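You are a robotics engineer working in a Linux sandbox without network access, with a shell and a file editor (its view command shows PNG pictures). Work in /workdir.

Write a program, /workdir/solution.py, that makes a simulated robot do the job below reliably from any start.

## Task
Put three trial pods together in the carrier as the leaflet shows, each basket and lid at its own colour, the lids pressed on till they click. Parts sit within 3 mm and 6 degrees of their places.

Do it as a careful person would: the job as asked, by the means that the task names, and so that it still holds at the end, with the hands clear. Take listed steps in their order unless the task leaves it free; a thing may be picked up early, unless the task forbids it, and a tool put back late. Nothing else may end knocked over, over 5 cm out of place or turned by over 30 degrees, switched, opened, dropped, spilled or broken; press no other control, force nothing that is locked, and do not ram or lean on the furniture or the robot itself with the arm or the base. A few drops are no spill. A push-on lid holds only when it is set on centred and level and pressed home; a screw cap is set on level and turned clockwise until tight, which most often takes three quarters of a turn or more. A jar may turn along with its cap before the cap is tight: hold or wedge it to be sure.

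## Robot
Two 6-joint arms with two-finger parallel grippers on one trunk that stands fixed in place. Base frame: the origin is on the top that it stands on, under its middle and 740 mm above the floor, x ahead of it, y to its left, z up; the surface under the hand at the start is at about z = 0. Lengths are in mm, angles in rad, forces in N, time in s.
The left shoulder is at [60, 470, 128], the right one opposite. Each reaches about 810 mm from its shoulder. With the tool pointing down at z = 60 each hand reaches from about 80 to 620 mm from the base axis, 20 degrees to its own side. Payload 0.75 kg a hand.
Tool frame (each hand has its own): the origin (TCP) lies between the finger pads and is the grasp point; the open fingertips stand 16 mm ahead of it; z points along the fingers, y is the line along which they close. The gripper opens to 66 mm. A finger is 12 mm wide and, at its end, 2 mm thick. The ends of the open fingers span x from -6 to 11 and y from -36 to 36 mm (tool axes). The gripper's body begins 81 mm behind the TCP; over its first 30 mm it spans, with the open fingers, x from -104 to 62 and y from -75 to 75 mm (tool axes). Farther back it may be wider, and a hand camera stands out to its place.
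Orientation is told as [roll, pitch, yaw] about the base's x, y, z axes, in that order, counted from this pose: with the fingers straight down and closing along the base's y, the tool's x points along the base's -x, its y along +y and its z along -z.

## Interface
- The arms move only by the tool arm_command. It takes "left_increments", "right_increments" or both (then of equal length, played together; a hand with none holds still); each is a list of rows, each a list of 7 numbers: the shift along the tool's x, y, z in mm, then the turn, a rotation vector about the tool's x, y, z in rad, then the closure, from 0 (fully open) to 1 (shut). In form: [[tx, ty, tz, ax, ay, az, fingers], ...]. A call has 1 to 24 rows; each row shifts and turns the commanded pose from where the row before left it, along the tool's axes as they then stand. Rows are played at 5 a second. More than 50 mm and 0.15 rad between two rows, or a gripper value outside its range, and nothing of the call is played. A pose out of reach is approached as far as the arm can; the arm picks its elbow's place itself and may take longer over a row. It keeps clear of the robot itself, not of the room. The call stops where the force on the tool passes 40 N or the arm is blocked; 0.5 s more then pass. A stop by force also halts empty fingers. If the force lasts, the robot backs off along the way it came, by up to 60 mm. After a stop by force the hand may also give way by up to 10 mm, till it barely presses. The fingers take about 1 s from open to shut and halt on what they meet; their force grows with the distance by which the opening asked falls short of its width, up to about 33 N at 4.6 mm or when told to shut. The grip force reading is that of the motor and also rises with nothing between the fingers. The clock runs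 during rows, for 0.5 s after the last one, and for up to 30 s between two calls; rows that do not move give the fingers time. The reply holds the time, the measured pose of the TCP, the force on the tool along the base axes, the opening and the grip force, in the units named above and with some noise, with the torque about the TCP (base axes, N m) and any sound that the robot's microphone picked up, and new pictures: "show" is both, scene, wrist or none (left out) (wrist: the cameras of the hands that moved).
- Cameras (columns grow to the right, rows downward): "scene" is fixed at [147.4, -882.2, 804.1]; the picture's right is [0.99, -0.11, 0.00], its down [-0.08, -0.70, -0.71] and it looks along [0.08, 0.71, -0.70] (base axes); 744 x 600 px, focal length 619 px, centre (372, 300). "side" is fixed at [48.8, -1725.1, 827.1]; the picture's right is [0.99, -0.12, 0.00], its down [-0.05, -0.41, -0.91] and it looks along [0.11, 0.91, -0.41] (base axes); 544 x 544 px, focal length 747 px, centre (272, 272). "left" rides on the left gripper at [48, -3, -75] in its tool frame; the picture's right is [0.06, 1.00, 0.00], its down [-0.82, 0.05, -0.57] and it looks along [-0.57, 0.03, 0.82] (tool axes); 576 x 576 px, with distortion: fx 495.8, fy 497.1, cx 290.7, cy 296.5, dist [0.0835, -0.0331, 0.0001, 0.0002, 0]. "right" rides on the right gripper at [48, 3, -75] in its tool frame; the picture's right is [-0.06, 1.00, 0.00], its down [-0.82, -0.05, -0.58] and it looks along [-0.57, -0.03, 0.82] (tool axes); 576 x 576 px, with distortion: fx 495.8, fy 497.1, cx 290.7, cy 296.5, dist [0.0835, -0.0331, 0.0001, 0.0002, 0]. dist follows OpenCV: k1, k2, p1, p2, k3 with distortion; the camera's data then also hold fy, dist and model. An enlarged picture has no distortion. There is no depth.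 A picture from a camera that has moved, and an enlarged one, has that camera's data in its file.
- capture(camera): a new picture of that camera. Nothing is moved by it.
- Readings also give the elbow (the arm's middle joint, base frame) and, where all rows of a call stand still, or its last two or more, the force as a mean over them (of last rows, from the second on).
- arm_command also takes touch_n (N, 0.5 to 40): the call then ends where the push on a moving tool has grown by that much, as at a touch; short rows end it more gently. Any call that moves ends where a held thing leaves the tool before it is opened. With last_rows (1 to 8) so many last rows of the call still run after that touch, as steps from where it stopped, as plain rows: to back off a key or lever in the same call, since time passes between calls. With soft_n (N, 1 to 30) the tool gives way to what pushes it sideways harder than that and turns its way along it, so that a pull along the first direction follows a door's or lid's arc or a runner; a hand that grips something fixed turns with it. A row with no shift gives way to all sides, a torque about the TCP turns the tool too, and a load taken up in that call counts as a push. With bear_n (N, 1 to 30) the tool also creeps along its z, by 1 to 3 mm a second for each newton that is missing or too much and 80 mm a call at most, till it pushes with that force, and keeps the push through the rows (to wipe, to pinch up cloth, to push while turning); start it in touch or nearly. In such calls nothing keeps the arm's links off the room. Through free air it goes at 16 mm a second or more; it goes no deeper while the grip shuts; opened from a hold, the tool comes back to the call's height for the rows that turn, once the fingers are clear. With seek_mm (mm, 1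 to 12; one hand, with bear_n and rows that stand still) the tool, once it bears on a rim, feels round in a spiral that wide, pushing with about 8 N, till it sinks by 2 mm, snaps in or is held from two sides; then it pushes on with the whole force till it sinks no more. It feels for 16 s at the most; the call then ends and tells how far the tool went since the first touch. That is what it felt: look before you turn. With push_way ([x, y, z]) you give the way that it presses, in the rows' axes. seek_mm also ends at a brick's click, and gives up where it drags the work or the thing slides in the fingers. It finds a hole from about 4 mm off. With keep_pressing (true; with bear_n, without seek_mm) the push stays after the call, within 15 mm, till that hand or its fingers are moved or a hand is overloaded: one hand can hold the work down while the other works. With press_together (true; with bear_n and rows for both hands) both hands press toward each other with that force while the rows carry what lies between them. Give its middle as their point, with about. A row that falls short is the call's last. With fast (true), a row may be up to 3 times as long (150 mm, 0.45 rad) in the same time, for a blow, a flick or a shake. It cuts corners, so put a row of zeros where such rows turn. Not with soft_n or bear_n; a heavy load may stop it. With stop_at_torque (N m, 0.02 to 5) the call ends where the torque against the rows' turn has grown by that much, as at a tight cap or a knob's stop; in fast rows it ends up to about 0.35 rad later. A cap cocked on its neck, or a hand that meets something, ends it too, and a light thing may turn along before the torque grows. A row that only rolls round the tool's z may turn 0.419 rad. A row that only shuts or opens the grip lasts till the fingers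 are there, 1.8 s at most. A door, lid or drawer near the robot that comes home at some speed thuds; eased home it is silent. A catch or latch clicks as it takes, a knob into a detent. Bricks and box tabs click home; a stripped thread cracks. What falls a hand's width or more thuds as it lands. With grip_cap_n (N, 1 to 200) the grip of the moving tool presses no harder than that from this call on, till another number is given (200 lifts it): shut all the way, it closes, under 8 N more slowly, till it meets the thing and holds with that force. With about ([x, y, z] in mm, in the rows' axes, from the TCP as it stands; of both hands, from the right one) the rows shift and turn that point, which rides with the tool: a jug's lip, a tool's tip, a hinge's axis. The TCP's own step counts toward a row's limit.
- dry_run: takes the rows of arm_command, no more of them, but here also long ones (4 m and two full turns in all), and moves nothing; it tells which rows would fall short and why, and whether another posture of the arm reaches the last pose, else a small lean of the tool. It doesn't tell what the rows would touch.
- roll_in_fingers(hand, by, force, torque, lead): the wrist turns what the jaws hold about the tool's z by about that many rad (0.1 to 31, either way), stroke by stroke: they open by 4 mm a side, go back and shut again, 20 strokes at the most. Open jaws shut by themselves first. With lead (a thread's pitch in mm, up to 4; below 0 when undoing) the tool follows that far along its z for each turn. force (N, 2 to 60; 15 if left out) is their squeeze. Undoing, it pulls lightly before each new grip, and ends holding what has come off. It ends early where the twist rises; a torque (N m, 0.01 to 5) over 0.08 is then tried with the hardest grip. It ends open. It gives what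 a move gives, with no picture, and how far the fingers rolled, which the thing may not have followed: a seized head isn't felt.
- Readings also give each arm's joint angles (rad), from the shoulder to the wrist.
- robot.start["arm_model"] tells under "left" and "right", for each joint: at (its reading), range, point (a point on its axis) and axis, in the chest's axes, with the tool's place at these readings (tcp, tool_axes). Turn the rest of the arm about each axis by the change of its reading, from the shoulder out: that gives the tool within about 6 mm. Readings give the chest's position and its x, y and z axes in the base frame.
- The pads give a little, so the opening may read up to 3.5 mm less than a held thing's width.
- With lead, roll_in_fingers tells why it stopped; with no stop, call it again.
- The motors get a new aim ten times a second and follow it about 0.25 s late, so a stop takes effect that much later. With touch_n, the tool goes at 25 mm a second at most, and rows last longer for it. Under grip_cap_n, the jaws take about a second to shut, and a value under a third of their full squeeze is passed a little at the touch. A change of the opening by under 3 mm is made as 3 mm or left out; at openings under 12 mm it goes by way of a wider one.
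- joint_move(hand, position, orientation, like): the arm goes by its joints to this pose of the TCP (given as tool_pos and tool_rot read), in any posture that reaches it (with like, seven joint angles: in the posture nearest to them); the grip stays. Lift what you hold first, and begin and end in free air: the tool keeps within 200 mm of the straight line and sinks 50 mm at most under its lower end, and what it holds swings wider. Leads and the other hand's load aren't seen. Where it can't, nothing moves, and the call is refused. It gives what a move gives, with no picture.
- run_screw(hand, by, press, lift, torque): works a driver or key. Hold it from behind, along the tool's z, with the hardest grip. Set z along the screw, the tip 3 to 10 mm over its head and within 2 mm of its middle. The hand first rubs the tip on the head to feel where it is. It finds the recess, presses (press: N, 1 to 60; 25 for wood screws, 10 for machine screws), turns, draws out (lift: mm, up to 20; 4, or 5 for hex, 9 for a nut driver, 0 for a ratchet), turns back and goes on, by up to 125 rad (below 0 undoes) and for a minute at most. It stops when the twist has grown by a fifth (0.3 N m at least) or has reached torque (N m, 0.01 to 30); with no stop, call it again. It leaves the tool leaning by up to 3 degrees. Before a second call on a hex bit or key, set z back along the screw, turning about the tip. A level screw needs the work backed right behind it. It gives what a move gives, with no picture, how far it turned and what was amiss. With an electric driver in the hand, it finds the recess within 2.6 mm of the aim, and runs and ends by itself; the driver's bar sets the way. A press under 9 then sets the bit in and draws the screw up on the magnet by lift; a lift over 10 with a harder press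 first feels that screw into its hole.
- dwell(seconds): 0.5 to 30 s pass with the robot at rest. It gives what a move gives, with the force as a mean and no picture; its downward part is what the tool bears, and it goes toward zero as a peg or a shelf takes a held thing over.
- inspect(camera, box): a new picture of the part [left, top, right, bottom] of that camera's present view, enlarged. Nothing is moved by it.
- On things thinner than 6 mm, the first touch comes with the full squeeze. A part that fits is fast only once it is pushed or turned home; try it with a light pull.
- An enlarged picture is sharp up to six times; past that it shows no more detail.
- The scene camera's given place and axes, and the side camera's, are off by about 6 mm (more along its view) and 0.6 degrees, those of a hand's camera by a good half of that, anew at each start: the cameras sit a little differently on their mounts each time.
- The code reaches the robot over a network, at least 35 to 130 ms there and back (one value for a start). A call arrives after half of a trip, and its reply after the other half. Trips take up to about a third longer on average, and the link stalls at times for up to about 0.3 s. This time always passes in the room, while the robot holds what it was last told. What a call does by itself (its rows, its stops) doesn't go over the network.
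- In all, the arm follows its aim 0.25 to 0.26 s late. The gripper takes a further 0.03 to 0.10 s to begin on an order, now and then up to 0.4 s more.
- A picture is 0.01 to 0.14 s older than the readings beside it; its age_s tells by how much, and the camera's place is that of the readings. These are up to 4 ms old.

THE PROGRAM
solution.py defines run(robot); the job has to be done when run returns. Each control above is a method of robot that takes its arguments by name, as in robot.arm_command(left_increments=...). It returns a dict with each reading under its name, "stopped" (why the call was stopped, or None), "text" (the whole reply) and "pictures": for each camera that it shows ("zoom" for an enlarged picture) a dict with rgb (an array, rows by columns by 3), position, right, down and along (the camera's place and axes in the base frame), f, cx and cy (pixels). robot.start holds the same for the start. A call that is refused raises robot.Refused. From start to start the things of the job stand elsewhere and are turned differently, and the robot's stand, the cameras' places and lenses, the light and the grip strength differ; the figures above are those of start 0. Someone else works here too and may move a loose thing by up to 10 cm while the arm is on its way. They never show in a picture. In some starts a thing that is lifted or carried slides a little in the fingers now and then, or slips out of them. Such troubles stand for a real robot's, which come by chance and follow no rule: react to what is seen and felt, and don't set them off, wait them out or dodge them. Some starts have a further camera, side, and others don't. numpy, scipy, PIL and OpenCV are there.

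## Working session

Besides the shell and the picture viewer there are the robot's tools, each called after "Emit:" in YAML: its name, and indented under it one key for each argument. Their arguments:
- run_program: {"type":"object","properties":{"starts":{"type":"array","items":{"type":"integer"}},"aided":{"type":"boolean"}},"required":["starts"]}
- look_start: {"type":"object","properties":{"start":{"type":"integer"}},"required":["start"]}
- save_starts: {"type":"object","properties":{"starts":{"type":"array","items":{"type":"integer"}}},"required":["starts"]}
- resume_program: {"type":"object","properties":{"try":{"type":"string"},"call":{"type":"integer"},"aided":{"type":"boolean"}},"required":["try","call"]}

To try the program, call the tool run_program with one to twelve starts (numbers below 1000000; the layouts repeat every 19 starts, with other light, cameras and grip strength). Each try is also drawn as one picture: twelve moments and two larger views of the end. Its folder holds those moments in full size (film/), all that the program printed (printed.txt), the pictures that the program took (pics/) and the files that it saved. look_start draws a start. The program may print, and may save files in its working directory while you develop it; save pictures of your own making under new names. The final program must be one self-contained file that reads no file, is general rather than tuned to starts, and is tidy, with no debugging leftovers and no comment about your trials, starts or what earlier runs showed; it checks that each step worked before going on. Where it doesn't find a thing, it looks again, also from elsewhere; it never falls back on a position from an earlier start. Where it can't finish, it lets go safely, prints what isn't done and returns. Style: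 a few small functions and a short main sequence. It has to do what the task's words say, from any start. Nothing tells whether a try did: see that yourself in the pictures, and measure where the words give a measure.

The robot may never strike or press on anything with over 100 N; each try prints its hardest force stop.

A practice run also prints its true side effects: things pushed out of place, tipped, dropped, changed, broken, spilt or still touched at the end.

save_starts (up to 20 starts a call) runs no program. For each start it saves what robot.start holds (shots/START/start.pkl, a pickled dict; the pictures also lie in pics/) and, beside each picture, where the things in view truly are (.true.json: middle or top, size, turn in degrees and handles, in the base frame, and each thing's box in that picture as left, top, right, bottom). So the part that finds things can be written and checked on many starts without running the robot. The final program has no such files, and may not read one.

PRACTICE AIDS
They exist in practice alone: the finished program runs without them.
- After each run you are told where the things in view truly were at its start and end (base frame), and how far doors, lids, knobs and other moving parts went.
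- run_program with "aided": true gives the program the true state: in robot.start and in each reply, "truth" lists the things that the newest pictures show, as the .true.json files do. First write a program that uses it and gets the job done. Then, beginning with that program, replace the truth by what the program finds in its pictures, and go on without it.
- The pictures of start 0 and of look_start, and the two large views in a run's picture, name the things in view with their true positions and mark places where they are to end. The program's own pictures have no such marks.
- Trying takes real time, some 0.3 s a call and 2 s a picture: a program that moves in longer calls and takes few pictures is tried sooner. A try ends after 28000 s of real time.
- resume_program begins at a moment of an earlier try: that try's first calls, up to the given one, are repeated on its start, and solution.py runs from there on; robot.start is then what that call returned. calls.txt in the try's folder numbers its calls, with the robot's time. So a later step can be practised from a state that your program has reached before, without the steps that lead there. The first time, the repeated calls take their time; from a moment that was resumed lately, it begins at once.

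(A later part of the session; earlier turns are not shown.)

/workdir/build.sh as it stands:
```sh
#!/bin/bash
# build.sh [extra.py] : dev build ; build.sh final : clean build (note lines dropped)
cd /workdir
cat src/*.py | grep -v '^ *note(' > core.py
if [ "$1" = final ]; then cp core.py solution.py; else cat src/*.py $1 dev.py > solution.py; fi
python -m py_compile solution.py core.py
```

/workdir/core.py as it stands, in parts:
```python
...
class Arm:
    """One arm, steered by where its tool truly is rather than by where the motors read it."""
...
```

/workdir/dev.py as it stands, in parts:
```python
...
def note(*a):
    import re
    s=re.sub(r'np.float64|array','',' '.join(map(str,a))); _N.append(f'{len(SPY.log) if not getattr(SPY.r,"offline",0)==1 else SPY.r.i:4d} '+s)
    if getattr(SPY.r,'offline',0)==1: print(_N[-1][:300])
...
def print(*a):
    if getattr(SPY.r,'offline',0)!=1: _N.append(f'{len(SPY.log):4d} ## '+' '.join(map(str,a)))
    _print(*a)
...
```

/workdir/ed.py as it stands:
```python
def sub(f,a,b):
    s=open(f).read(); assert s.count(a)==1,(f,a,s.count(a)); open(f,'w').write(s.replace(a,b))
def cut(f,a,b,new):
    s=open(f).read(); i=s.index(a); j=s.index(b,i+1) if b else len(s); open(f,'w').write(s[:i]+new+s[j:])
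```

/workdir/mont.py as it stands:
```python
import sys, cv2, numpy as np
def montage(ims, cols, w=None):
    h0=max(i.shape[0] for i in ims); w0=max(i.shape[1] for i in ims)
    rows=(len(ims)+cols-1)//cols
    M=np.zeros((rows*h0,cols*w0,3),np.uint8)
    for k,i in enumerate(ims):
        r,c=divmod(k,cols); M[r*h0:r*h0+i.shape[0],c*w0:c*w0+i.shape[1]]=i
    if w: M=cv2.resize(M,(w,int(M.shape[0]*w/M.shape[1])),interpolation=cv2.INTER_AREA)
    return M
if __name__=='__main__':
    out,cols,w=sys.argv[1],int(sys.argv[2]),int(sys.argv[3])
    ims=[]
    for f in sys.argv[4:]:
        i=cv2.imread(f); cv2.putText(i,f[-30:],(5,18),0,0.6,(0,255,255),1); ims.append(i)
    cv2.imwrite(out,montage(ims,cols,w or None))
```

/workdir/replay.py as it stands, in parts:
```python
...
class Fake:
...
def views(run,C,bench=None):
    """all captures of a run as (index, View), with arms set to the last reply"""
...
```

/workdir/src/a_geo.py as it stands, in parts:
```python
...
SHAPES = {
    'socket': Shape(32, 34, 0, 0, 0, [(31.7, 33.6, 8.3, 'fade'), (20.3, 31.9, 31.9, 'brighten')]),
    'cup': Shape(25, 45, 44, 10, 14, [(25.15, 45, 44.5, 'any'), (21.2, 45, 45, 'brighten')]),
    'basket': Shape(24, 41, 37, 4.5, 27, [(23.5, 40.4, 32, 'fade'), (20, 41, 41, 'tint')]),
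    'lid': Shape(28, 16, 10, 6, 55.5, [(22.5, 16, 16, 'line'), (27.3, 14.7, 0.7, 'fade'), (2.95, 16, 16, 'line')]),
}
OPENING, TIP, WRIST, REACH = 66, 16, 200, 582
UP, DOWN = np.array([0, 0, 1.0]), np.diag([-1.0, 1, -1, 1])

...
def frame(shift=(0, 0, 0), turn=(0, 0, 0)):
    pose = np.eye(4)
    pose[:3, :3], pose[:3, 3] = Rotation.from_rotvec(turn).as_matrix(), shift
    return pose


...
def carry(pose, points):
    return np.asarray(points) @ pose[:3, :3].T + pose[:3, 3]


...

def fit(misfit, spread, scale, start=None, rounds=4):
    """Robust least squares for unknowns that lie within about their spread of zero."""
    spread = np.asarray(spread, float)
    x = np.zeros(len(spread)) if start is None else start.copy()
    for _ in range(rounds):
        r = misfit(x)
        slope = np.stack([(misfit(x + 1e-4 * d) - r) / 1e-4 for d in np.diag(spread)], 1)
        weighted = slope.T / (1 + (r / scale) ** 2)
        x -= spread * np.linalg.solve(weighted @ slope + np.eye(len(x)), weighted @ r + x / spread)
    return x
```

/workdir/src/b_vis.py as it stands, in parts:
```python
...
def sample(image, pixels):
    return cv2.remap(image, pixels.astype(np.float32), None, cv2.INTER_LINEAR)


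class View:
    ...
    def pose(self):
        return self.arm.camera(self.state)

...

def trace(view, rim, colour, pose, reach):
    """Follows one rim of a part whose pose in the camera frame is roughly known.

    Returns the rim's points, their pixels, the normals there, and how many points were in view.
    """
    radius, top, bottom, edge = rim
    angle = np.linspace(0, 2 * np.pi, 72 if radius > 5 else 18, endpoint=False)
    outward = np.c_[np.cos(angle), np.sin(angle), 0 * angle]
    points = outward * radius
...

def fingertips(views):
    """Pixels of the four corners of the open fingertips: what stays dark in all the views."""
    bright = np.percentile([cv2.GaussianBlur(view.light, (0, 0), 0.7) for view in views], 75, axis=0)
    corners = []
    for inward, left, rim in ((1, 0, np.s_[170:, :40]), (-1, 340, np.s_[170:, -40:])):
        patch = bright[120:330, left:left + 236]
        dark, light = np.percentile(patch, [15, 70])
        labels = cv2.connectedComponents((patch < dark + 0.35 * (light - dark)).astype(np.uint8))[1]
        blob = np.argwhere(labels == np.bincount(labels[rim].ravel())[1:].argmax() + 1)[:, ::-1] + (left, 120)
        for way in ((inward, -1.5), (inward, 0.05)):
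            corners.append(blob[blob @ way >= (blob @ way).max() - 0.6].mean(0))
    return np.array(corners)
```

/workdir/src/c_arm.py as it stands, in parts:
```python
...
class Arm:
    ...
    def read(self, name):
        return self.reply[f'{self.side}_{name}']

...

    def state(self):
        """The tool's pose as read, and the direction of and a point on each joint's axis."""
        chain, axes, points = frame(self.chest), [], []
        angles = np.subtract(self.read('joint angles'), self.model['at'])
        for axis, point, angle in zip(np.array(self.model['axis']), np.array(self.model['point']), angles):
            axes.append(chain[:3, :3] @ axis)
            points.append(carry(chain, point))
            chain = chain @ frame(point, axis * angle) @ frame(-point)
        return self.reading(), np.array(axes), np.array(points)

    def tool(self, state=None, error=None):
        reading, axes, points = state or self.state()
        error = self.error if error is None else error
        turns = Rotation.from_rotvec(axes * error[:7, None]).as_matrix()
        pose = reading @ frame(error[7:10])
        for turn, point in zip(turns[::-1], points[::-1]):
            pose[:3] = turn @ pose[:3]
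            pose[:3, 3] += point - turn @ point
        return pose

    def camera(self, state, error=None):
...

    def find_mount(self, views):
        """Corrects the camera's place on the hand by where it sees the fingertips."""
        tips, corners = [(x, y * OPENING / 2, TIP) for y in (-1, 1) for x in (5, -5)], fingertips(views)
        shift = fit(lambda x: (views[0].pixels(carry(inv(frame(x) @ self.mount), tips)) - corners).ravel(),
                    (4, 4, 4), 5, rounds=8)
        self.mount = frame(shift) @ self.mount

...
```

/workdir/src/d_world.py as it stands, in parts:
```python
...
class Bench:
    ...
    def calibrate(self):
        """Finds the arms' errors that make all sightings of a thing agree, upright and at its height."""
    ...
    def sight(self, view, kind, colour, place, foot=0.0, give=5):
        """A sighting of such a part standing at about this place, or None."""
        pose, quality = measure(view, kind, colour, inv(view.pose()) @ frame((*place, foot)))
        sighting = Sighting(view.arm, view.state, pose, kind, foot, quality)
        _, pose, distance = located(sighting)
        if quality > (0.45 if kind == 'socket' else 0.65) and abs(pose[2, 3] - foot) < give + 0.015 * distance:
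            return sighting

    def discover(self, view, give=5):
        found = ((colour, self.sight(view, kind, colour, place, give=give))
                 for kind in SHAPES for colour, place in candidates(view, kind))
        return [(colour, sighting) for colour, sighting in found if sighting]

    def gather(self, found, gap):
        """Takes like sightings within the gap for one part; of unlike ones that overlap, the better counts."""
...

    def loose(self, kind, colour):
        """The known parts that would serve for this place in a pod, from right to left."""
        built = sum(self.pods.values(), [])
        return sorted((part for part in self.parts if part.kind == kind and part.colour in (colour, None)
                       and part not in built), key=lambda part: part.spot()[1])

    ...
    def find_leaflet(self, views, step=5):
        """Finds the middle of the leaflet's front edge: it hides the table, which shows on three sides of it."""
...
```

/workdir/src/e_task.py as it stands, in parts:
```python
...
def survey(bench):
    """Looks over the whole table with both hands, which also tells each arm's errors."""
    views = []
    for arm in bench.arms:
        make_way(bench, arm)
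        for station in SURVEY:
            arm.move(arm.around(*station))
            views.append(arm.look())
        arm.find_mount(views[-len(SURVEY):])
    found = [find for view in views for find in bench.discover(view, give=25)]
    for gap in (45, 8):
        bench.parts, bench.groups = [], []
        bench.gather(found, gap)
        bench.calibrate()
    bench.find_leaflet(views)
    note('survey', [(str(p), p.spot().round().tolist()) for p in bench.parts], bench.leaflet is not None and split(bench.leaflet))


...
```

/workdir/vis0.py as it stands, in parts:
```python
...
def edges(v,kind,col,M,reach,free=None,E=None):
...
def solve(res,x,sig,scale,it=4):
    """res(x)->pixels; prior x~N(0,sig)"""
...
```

```bash
cd /workdir && mkdir -p old && cp -r src old/src_v1 && cp solution.py old/sol016.py && cat t7.py && python - <<'E'
from ed import *
sub('src/a_geo.py',"Rotation.from_rotvec(turn).as_matrix(), shift","cv2.Rodrigues(np.array(turn, float))[0], shift")
cut('src/a_geo.py','def fit(misfit',None,'''def slopes(misfit, x, spread):
    """The misfit at x, and how it changes as each unknown changes by its spread."""
    value = misfit(x)
    return value, np.stack([(misfit(x + 1e-4 * step) - value) / 1e-4 for step in np.diag(spread)], 1)


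def fit(misfit, spread, scale, start=None, rounds=4):
    """Robust least squares for unknowns that lie within about their spread of zero."""
    spread = np.asarray(spread, float)
    x = np.zeros(len(spread)) if start is None else start.copy()
    for _ in range(rounds):
        value, slope = slopes(misfit, x, spread)
        weighted = slope.T / (1 + (value / scale) ** 2)
        x -= spread * np.linalg.solve(weighted @ slope + np.eye(len(x)), weighted @ value + x / spread)
    return x


''')
cut('src/b_vis.py','def trace(','def fingertips','''def edges(view, rim, colour, pose, reach):
    """Points of a rim, their pixels, the normals there, and the edge's strength at each half pixel along these."""
    radius, top, bottom, edge = rim
    angle = np.linspace(0, 2 * np.pi, 72 if radius > 5 else 18, endpoint=False)
    outward = np.c_[np.cos(angle), np.sin(angle), 0 * angle]
    points = outward * radius
    points[:, 2] = np.where(outward @ inv(pose)[:3, 3] > radius, bottom, top)
    pixels = view.pixels(carry(pose, points))
    along = view.pixels(carry(pose, points + 0.01 * np.cross(UP, outward))) - pixels
    along /= norm(along, axis=1, keepdims=True)
    normals = np.c_[-along[:, 1], along[:, 0]]
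    line = pixels[:, None] + np.arange(-reach - 4, reach + 4.1, 0.5)[:, None] * normals[:, None]
    image = dict(any=view.rgb, tint=view.tint, fade=view.tint).get(edge, view.light)
    profile = sum(sample(image, line + aside * along[:, None]) for aside in (-1.5, 0, 1.5)) / 3
    rise = 2 * gaussian_filter1d(profile, 2, axis=1, order=1)
    if edge == 'line':
        strength = -8 * gaussian_filter1d(profile, 3, order=2)
    elif edge == 'any':
        strength = norm(rise, axis=2)
    else:
        strength = rise if edge == 'brighten' or (edge == 'tint') != (colour == 'brown') else -rise
    return points, pixels, normals, (strength * (sample(view.clear, line) > 0.99))[:, 8:-8]


def peaks(strength):
    """Where each row has its likeliest peak, in pixels from its middle, and whether that is a clear one."""
    steps = (np.arange(strength.shape[1]) - strength.shape[1] // 2) / 2
    best = (strength * np.exp(-0.5 * (steps / steps[-1]) ** 2))[:, 1:-1].argmax(1) + 1
    before, peak, after = (strength[np.arange(len(best)), best + k] for k in (-1, 0, 1))
    offset = steps[best] + 0.25 * np.clip((before - after) / np.minimum(before - 2 * peak + after, -1e-6), -2, 2)
    return offset, (peak > 1.5) & (1.05 * peak >= np.maximum(before, after))


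def measure(view, kind, colour, guess, doubt, squeeze=0.0):
    """The pose of a part's foot in the camera frame and the share of its rims that agree with it.

    The doubt is that of the guess: three shifts and two tilts. The edges first vote on many poses within it.
    """
    shape, x = SHAPES[kind], np.zeros(5)
    top, oval = guess @ frame(shape.height * UP), np.diag([1 + squeeze / 2, 1 - squeeze, 1, 1])
    scale = view.focal[0] / norm(top[:3, 3])

    def posed(x):
        return top @ frame(x[:3], (*x[3:], 0)) @ frame(-shape.height * UP)

    def trace(reach):
        return map(np.concatenate, zip(*(edges(view, rim, colour, posed(x) @ oval, reach) for rim in shape.rims)))

    def misfit(x):
        return ((view.pixels(carry(posed(x) @ oval, points)) - pixels) * normals).sum(1)

    reach = int(3 * max(doubt) * scale) + 1
    points, pixels, normals, strength = trace(reach)
    support = maximum_filter(np.tanh(strength / 4), (1, 3 + 2 * int(scale)))
    bins = np.clip(2 * (reach + TRIALS @ slopes(misfit, x, doubt)[1].T) + 0.5, 0, 4 * reach).astype(int)
    x = TRIALS[(support[np.arange(len(points)), bins].sum(1) - norm(TRIALS, axis=1) ** 2).argmax()] * doubt
    for reach in (int(3 + 1.5 * scale), int(3 + scale / 2), 2):
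        points, pixels, normals, strength = trace(reach)
        in_view, (offset, clear) = strength[:, 2 * reach] != 0, peaks(strength)
        points, pixels, normals = (a[clear & in_view] for a in (points, pixels + offset[:, None] * normals, normals))
        if len(points) < 25:
            return guess, 0.0
        x = fit(misfit, 3 * np.array(doubt), reach / 4, x)
    return posed(x), (abs(misfit(x)) < 0.5 + 0.16 * scale).sum() / max(in_view.sum(), 80)


''')
sub('src/a_geo.py',"UP, DOWN =","TRIALS = np.random.default_rng(0).normal(size=(3000, 5))\nUP, DOWN =")
cut('src/c_arm.py','    def state(self):','    def find_mount','''    def state(self):
        """The tool's pose as read, and how it shifts and turns with each joint's error and with its own offset."""
        reading, effects = self.reading(), []
        chain = inv(reading) @ frame(self.chest)
        angles = np.subtract(self.read('joint angles'), self.model['at'])
        for axis, point, angle in zip(np.array(self.model['axis']), np.array(self.model['point']), angles):
            turn = chain[:3, :3] @ axis
            effects.append([*np.cross(carry(chain, point), turn), *turn])
            chain = chain @ frame(point, axis * angle) @ frame(-point)
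        return reading, np.vstack([effects, np.eye(3, 6)])

    def tool(self, state=None, error=None):
        reading, effects = state or self.state()
        return reading @ frame(*((self.error if error is None else error)[:10] @ effects).reshape(2, 3))

    def camera(self, state, error=None):
        error = self.error if error is None else error
        return self.tool(state, error) @ self.mount @ frame(turn=error[10:])

''')
sub('src/d_world.py',"inv(view.pose()) @ frame((*place, foot)))","inv(view.pose()) @ frame((*place, foot)), (4, 4, give / 2, 0.02, 0.02))")
E
./build.sh && time python t7.py runs/008_start{4,12,14,15,17,18} 2>&1 | cut -c1-250
```

```text
import core as C, sys, time
from replay import *
for run in sys.argv[1:]:
    f=Fake(run); t=time.process_time(); b=C.Bench(f); V=C.survey(b)
    T={}
    for n,k,r in f.log[:f.i]:
        for x in r.get('truth',[]): T[x['name'],tuple(x['centre'])]=x
    print(run,'cpu %.1f'%(time.process_time()-t),len(b.parts))
    out=[]
    for p in b.parts:
        c=[np.array(x['centre'][:2]) for x in T.values() if p.kind in x['name'] and (p.colour or '') in x['name']]
        e=min((p.spot()-x for x in c),key=np.linalg.norm) if c else p.spot()
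        out.append(f'{p} {e.round(1)} n{len(p.sightings)} q{p.sightings[0].quality:.2f}')
    print('   ','; '.join(out))
    L=[x for x in T.values() if 'leaflet' in x['name']]
    if L:
        a=np.radians(L[0]['yaw']+90); print('    leaflet true',np.array(L[0]['centre'][:2])-96.5*np.array([np.cos(a),np.sin(a)]),round(a,2),end=' ')
    print('got',C.split(b.leaflet))
    for a in b.arms: print('   ',a.side,np.degrees(a.error[:7]),a.error[7:10],np.degrees(a.error[10:]),a.mount[:3,3])
Traceback (most recent call last):
  File "/workdir/t7.py", line 4, in <module>
    f=Fake(run); t=time.process_time(); b=C.Bench(f); V=C.survey(b)
                                                        ~~~~~~~~^^^
  File "/workdir/core.py", line 619, in survey
    arm.move(arm.around(*station))
    ~~~~~~~~^^^^^^^^^^^^^^^^^^^^^^
  File "/workdir/core.py", line 360, in move
    self.step(poses[:6])
    ~~~~~~~~~^^^^^^^^^^^
  File "/workdir/core.py", line 353, in step
    if self.play(self.rows(poses) + [[0] * 6 + [self.closure]] * rest)['stopped']:
       ~~~~~~~~~^^^^^^^^^^^^^^^^^^^^^^^^^^^^^^^^^^^^^^^^^^^^^^^^^^^^^^
  File "/workdir/core.py", line 349, in play
    self.reply = self.robot.arm_command(**{self.side + '_increments': rows}, show='none', **options)
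                 ~~~~~~~~~~~~~~~~~~~~~~^^^^^^^^^^^^^^^^^^^^^^^^^^^^^^^^^^^^^^^^^^^^^^^^^^^^^^^^^^^^^
  File "/workdir/replay.py", line 25, in call
    if s.i>=len(s.log) or s.log[s.i][0]!=name: raise End(f'diverged at {s.i} {name}')
                                               ^^^^^^^^^^^^^^^^^^^^^^^^^^^^^^^^^^^^^^
replay.End: diverged at 5 arm_command
real	0m0.542s
user	0m0.665s
sys	0m0.045s
```

```bash
cd /workdir && python - <<'E'
from ed import *
cut('src/e_task.py',"    found = [find for view","    note('survey'","    bench.learn(views)\n")
sub('src/d_world.py',"    def loose(self,",'''    def learn(self, views):
        """Makes a first map from views of the whole table, which also tell each arm's errors."""
        found = [find for view in views for find in self.discover(view, give=25)]
        for gap in (45, 8):
            self.parts, self.groups = [], []
            self.gather(found, gap)
            self.calibrate()
        self.find_leaflet(views)

    def loose(self,''')
sub('t7.py',"V=C.survey(b)\n","V=list(itertools.islice(views(run,C,b),18)); f.i=V[-1].i+1\n    for a in b.arms: a.find_mount([v for v in V if v.arm is a])\n    b.learn(V)\n")
sub('t7.py',"sys, time","sys, time, itertools")
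E
./build.sh && time python t7.py runs/008_start{4,12,14,15,17,18} runs/016_start0 2>&1 | cut -c1-450
```

```text
runs/008_start4 cpu 14.2 12
    teal basket [4. 0.] n3 q1.00; blue basket [2.5 1.2] n4 q1.00; brown lid [1.8 0.4] n3 q0.98; blue lid [2.6 0.8] n1 q0.96; teal lid [2.2 0.3] n1 q0.93; empty cup [3.7 0.4] n4 q0.88; blue socket [ 262.4 -139.7] n3 q0.88; teal socket [261.9  40.8] n4 q0.86; brown socket [262.4 -49.6] n5 q0.86; empty cup [3.3 1. ] n2 q0.77; empty cup [1.6 0.1] n3 q0.76; brown basket [5.4 0.2] n1 q0.88
    leaflet true [411.51 -75.68] 0.02 got (array([420., -80.,   0.]), array([0.  , 0.  , 0.02]))
    right [ 0.08  0.17  0.   -0.49  0.08  0.03 -2.11] [ 2.05 -0.59 -0.48] [-0.01  0.06 -0.01] [ 49.65   2.98 -80.48]
    left [ 0.04 -0.18  0.   -0.35  0.01  0.87  2.76] [ 2.3   2.71 -0.8 ] [-0.01  0.01 -0.08] [ 42.12  -2.84 -73.98]
runs/008_start12 cpu 14.9 12
    blue basket [ 4.8 -7.3] n2 q1.00; teal lid [ 8.9 -3.8] n4 q1.00; teal basket [ 4.8 -8.6] n3 q0.99; blue lid [10.5 -5.4] n5 q0.99; brown lid [10.6 -2.3] n8 q0.99; empty cup [14.1 -7.2] n3 q0.96; blue socket [ 416.1 -197.5] n3 q0.89; teal socket [420.3 -17. ] n2 q0.86; brown socket [ 417.9 -107.3] n3 q0.85; empty cup [11.9 -4.7] n3 q0.81; empty cup [11.4 -9.4] n3 q0.81; brown basket [ 4. -9.] n2 q0.88
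    leaflet true [ 529.97 -227.76] 0.17 got (array([ 540., -240.,    0.]), array([0.  , 0.  , 0.16]))
    right [-0.94 -0.31  0.    0.22 -0.04 -0.41 -1.2 ] [ 2.46 -2.47  0.29] [-0.    0.02  0.  ] [ 41.51   3.49 -69.95]
    left [ 0.62  0.02  0.   -0.27  0.54 -4.49  0.41] [ 3.22 -1.4   0.1 ] [-0.1  -0.05 -0.04] [ 43.27  -2.19 -77.07]
runs/008_start14 cpu 15.3 12
    blue basket [8.4 1.2] n2 q1.00; brown lid [7.  1.3] n7 q1.00; blue lid [7.6 1.6] n4 q1.00; teal basket [8.2 2. ] n4 q1.00; teal lid [7.4 1. ] n2 q0.97; empty cup [6.6 2. ] n3 q0.94; empty cup [6.3 1.3] n5 q0.94; empty cup [7.  1.7] n2 q0.91; blue socket [ 417.1 -189.2] n4 q0.90; teal socket [417.1  -8. ] n2 q0.88; brown socket [417. -99.] n4 q0.85; brown basket [9.  0.9] n2 q0.88
    leaflet true [569.51 -69.68] 0.02 got (array([580., -70.,   0.]), array([0.  , 0.  , 0.02]))
    right [ 0.57  0.28  0.   -0.29 -1.3  -1.87 -0.07] [ 2.24  0.49 -0.32] [-0.07 -0.08 -0.05] [ 44.13   5.57 -73.38]
    left [ 0.01 -0.03  0.   -0.01 -0.88 -1.23  1.99] [ 3.22  0.71 -0.07] [-0.01  0.07 -0.01] [ 43.38  -4.69 -76.03]
runs/008_start15 cpu 14.1 12
    blue basket [3.5 6.4] n1 q1.00; blue lid [-4.3  1.3] n6 q1.00; teal basket [4.1 8.3] n1 q0.97; empty cup [-6.7  9.9] n3 q0.97; brown lid [-5.2  3.1] n3 q0.97; teal lid [1.8 3.1] n3 q0.95; empty cup [-3.1  3.4] n3 q0.94; empty cup [-5.6  4. ] n3 q0.92; blue socket [ 360.2 -133.3] n5 q0.90; teal socket [356.1  45.9] n2 q0.87; brown socket [357.6 -44.4] n3 q0.82; brown basket [5.5 6.8] n1 q1.00
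    leaflet true [500.63 -76.95] -0.05 got (array([505., -65.,   0.]), array([ 0.  ,  0.  , -0.04]))
    right [ 0.6  -0.11  0.   -0.27  1.47 -1.67 -3.6 ] [ 3.78  3.06 -0.08] [-0.06  0.12 -0.03] [ 40.28   6.   -67.03]
    left [-0.49  0.09  0.    0.08 -1.22  2.53  2.64] [ 3.57 -0.62 -0.38] [ 0.03  0.05 -0.04] [ 44.3   -3.68 -79.76]
runs/008_start17 cpu 14.8 12
    blue basket [1.2 1.7] n1 q1.00; empty cup [-0.9  1.3] n2 q1.00; teal basket [1.9 2.3] n4 q1.00; empty cup [-1.1  1.2] n4 q0.99; brown lid [0.2 1.7] n6 q0.97; blue lid [0.4 0.4] n2 q0.95; teal lid [1.1 1. ] n3 q0.91; empty cup [-0.2  2.8] n5 q0.90; blue socket [ 310.9 -138.1] n6 q0.88; teal socket [309.7  42.6] n4 q0.87; brown socket [310.1 -48.3] n4 q0.85; brown basket [1.8 1.3] n2 q0.89
    leaflet true [459.87 -45.59] -0.09 got (array([465., -45.,   0.]), array([ 0.  ,  0.  , -0.08]))
    right [ 0.33 -0.14  0.   -0.24 -0.31  0.3  -4.56] [ 3.8   0.22 -0.18] [-0.   -0.03 -0.15] [ 45.46   2.05 -72.49]
    left [ 0.11  0.35  0.   -0.33 -1.45  0.37 -2.75] [ 4.51  0.08 -0.03] [ 0.01 -0.12 -0.  ] [ 43.43  -2.48 -71.75]
runs/008_start18 cpu 15.0 12
    blue basket [ 8.4 -1.5] n3 q1.00; teal lid [ 8.7 -0.7] n3 q1.00; blue lid [ 9.4 -0. ] n2 q0.99; brown lid [ 9.9 -1. ] n4 q0.97; empty cup [10.7 -1.9] n4 q0.97; empty cup [10.1 -0.9] n5 q0.97; teal basket [ 9.8 -1.6] n2 q0.97; empty cup [10.9  0.2] n2 q0.90; brown socket [ 269.3 -101.7] n4 q0.88; teal socket [270.  -11.1] n4 q0.87; blue socket [ 269.3 -191.5] n2 q0.87; brown basket [11.2 -2.2] n2 q0.84
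    leaflet true [415.5 -89. ] 0.0 got (array([425., -90.,   0.]), array([ 0.  ,  0.  , -0.02]))
    right [-0.17  0.23  0.   -0.34 -0.39 -2.05 -0.54] [ 2.74  0.51 -1.  ] [-0.08  0.06  0.02] [ 47.52   3.19 -76.7 ]
    left [ 0.1  -0.33  0.   -0.33  0.36 -0.94  4.26] [-1.36  5.48 -1.04] [-0.02 -0.02 -0.16] [ 48.26  -6.43 -77.44]
runs/016_start0 cpu 15.3 12
    blue basket [-4.4  1.2] n1 q1.00; blue lid [-5.8  0.2] n4 q1.00; empty cup [-5.9  0.5] n5 q1.00; empty cup [-6.5  0.1] n3 q0.97; teal basket [-6.1  2.2] n1 q0.97; empty cup [-7.7  0.9] n2 q0.97; brown lid [-5.7  0. ] n4 q0.95; teal lid [-4.7  0.6] n3 q0.95; teal socket [403.9  -9.4] n2 q0.88; blue socket [ 403.7 -189. ] n5 q0.87; brown socket [403.6 -99.3] n2 q0.81; brown basket [-5.1  2.9] n1 q0.79
    leaflet true [ 525.37 -139.35] 0.24 got (array([ 520., -140.,    0.]), array([0.  , 0.  , 0.24]))
    right [-0.08  0.01  0.    0.26  1.36  0.24  0.51] [3.97 0.42 1.15] [0.02 0.03 0.03] [ 45.87   1.68 -75.71]
    left [-0.67  0.2   0.    0.24  1.76  0.93 -0.72] [ 5.48 -1.3  -0.45] [-0.   -0.06 -0.02] [ 46.61  -8.31 -75.7 ]
real	1m11.178s
user	1m43.974s
sys	0m0.539s
```

```bash
cd /workdir && cat > t13.py <<'E'
import sys,glob
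from replay import *
import core as C
np.set_printoptions(precision=1, suppress=True, linewidth=220)
for run in sys.argv[1:]:
    try: f=Fake(run)
    except Exception as e: continue
    arms={s:C.Arm(f,s) for s in('left','right')}; out={s:[] for s in arms}
    for i,(n,k,r) in enumerate(f.log,1):
        if n!='arm_command' or isinstance(r,str): continue
        for s in arms:
            if s+'_increments' in k:
                p0=arms[s].reading(); arms[s].reply=r; p=arms[s].reading(); d=(p-p0)[:3,3]
                if d[2]<-1 and np.hypot(*d[:2])<-0.7*d[2]: out[s].append((r[s+'_ft_force'][2],(r.get(s+'_mean force') or [0,0,np.nan])[2]))
    for s in out:
        if out[s]: a=np.array(out[s]); print(run,s,len(a),np.percentile(a[:,0],[0,10,50,90,100]),np.percentile(a[:,1],[0,10,50,90,100]))
E
python t13.py runs/*; python - <<'E'
import pickle
D=pickle.load(open('/workdir/runs/016_start0/log.pkl','rb'))
n,k,r=D['log'][76]; print(r['text'][:1500]); print([x for x in r])
E
```

```text
runs/009_start0 right 7 [-0.5 -0.5  0.1  1.2  1.9] [nan nan nan nan nan]
runs/010_start0 right 4 [0.8 0.8 1.1 1.9 2.2] [nan nan nan nan nan]
runs/011_start0 right 53 [-0.8 -0.4  0.9  2.3  7.4] [-0.9 -0.2  1.   2.   5. ]
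runs/014_start0 right 19 [-0.4 -0.4  0.6  2.1  2.3] [-0.6  0.   0.8  1.8  1.9]
runs/015_start0 right 13 [-1.1 -1.1  0.3  1.8  2.2] [-0.7 -0.6 -0.1  1.6  1.9]
runs/016_start0 left 22 [0.9 1.2 1.6 2.4 2.9] [1.1 1.5 1.8 2.1 2.2]
runs/016_start0 right 23 [-0.5 -0.1  0.5  2.1  3.9] [-0.5 -0.2  0.5  2.1  2.9]
clock: 114.1
left_tool_pos: [319.7, 471.2, 262.6]
left_tool_rot: [0.031, -0.03, 0.004]
left_ft_force: [-0.1, 0.5, 0.1]
left_mean force: [0.65, 0.31, 0.24]
left_torque: [0.0, 0.02, -0.01]
left_gripper_width: 65.9
left_gripper_force: 0.0
left_joint angles: [0.021, -0.342, 0.0, 1.808, -0.033, 1.648, 0.021]
left_elbow: [14.9, 471.0, 431.1]
right_tool_pos: [409.5, -186.4, 82.1]
right_tool_rot: [-0.04, -0.34, 0.726]
right_ft_force: [3.4, 2.4, 7.5]
right_mean force: [2.74, 1.51, 7.05]
right_torque: [-0.01, 0.11, -0.01]
right_gripper_width: 46.4
right_gripper_force: 14.6
right_joint angles: [0.695, 0.199, 0.0, 1.857, -0.045, 0.745, 0.003]
right_elbow: [151.1, -394.0, 410.0]
right joints allow a turn about the tool's z of: [2.967, -2.967]
chest position: [0.1, -0.2, 128.0]
chest axes: [[1.0, 0.0, 0.0001], [0.0, 1.0, 0.0], [-0.0001, 0.0, 1.0]]
['stopped', 'text', 'clock', 'left_tool_pos', 'left_tool_rot', 'left_ft_force', 'left_mean force', 'left_torque', 'left_gripper_width', 'left_gripper_force', 'left_joint angles', 'left_elbow', 'right_tool_pos', 'right_tool_rot', 'right_ft_force', 'right_mean force', 'right_torque', 'right_gripper_width', 'right_gripper_force', 'right_joint angles', 'right_elbow', "right joints allow a turn about the tool's z of", 'chest position', 'chest axes', 'truth', 'pictures']
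```

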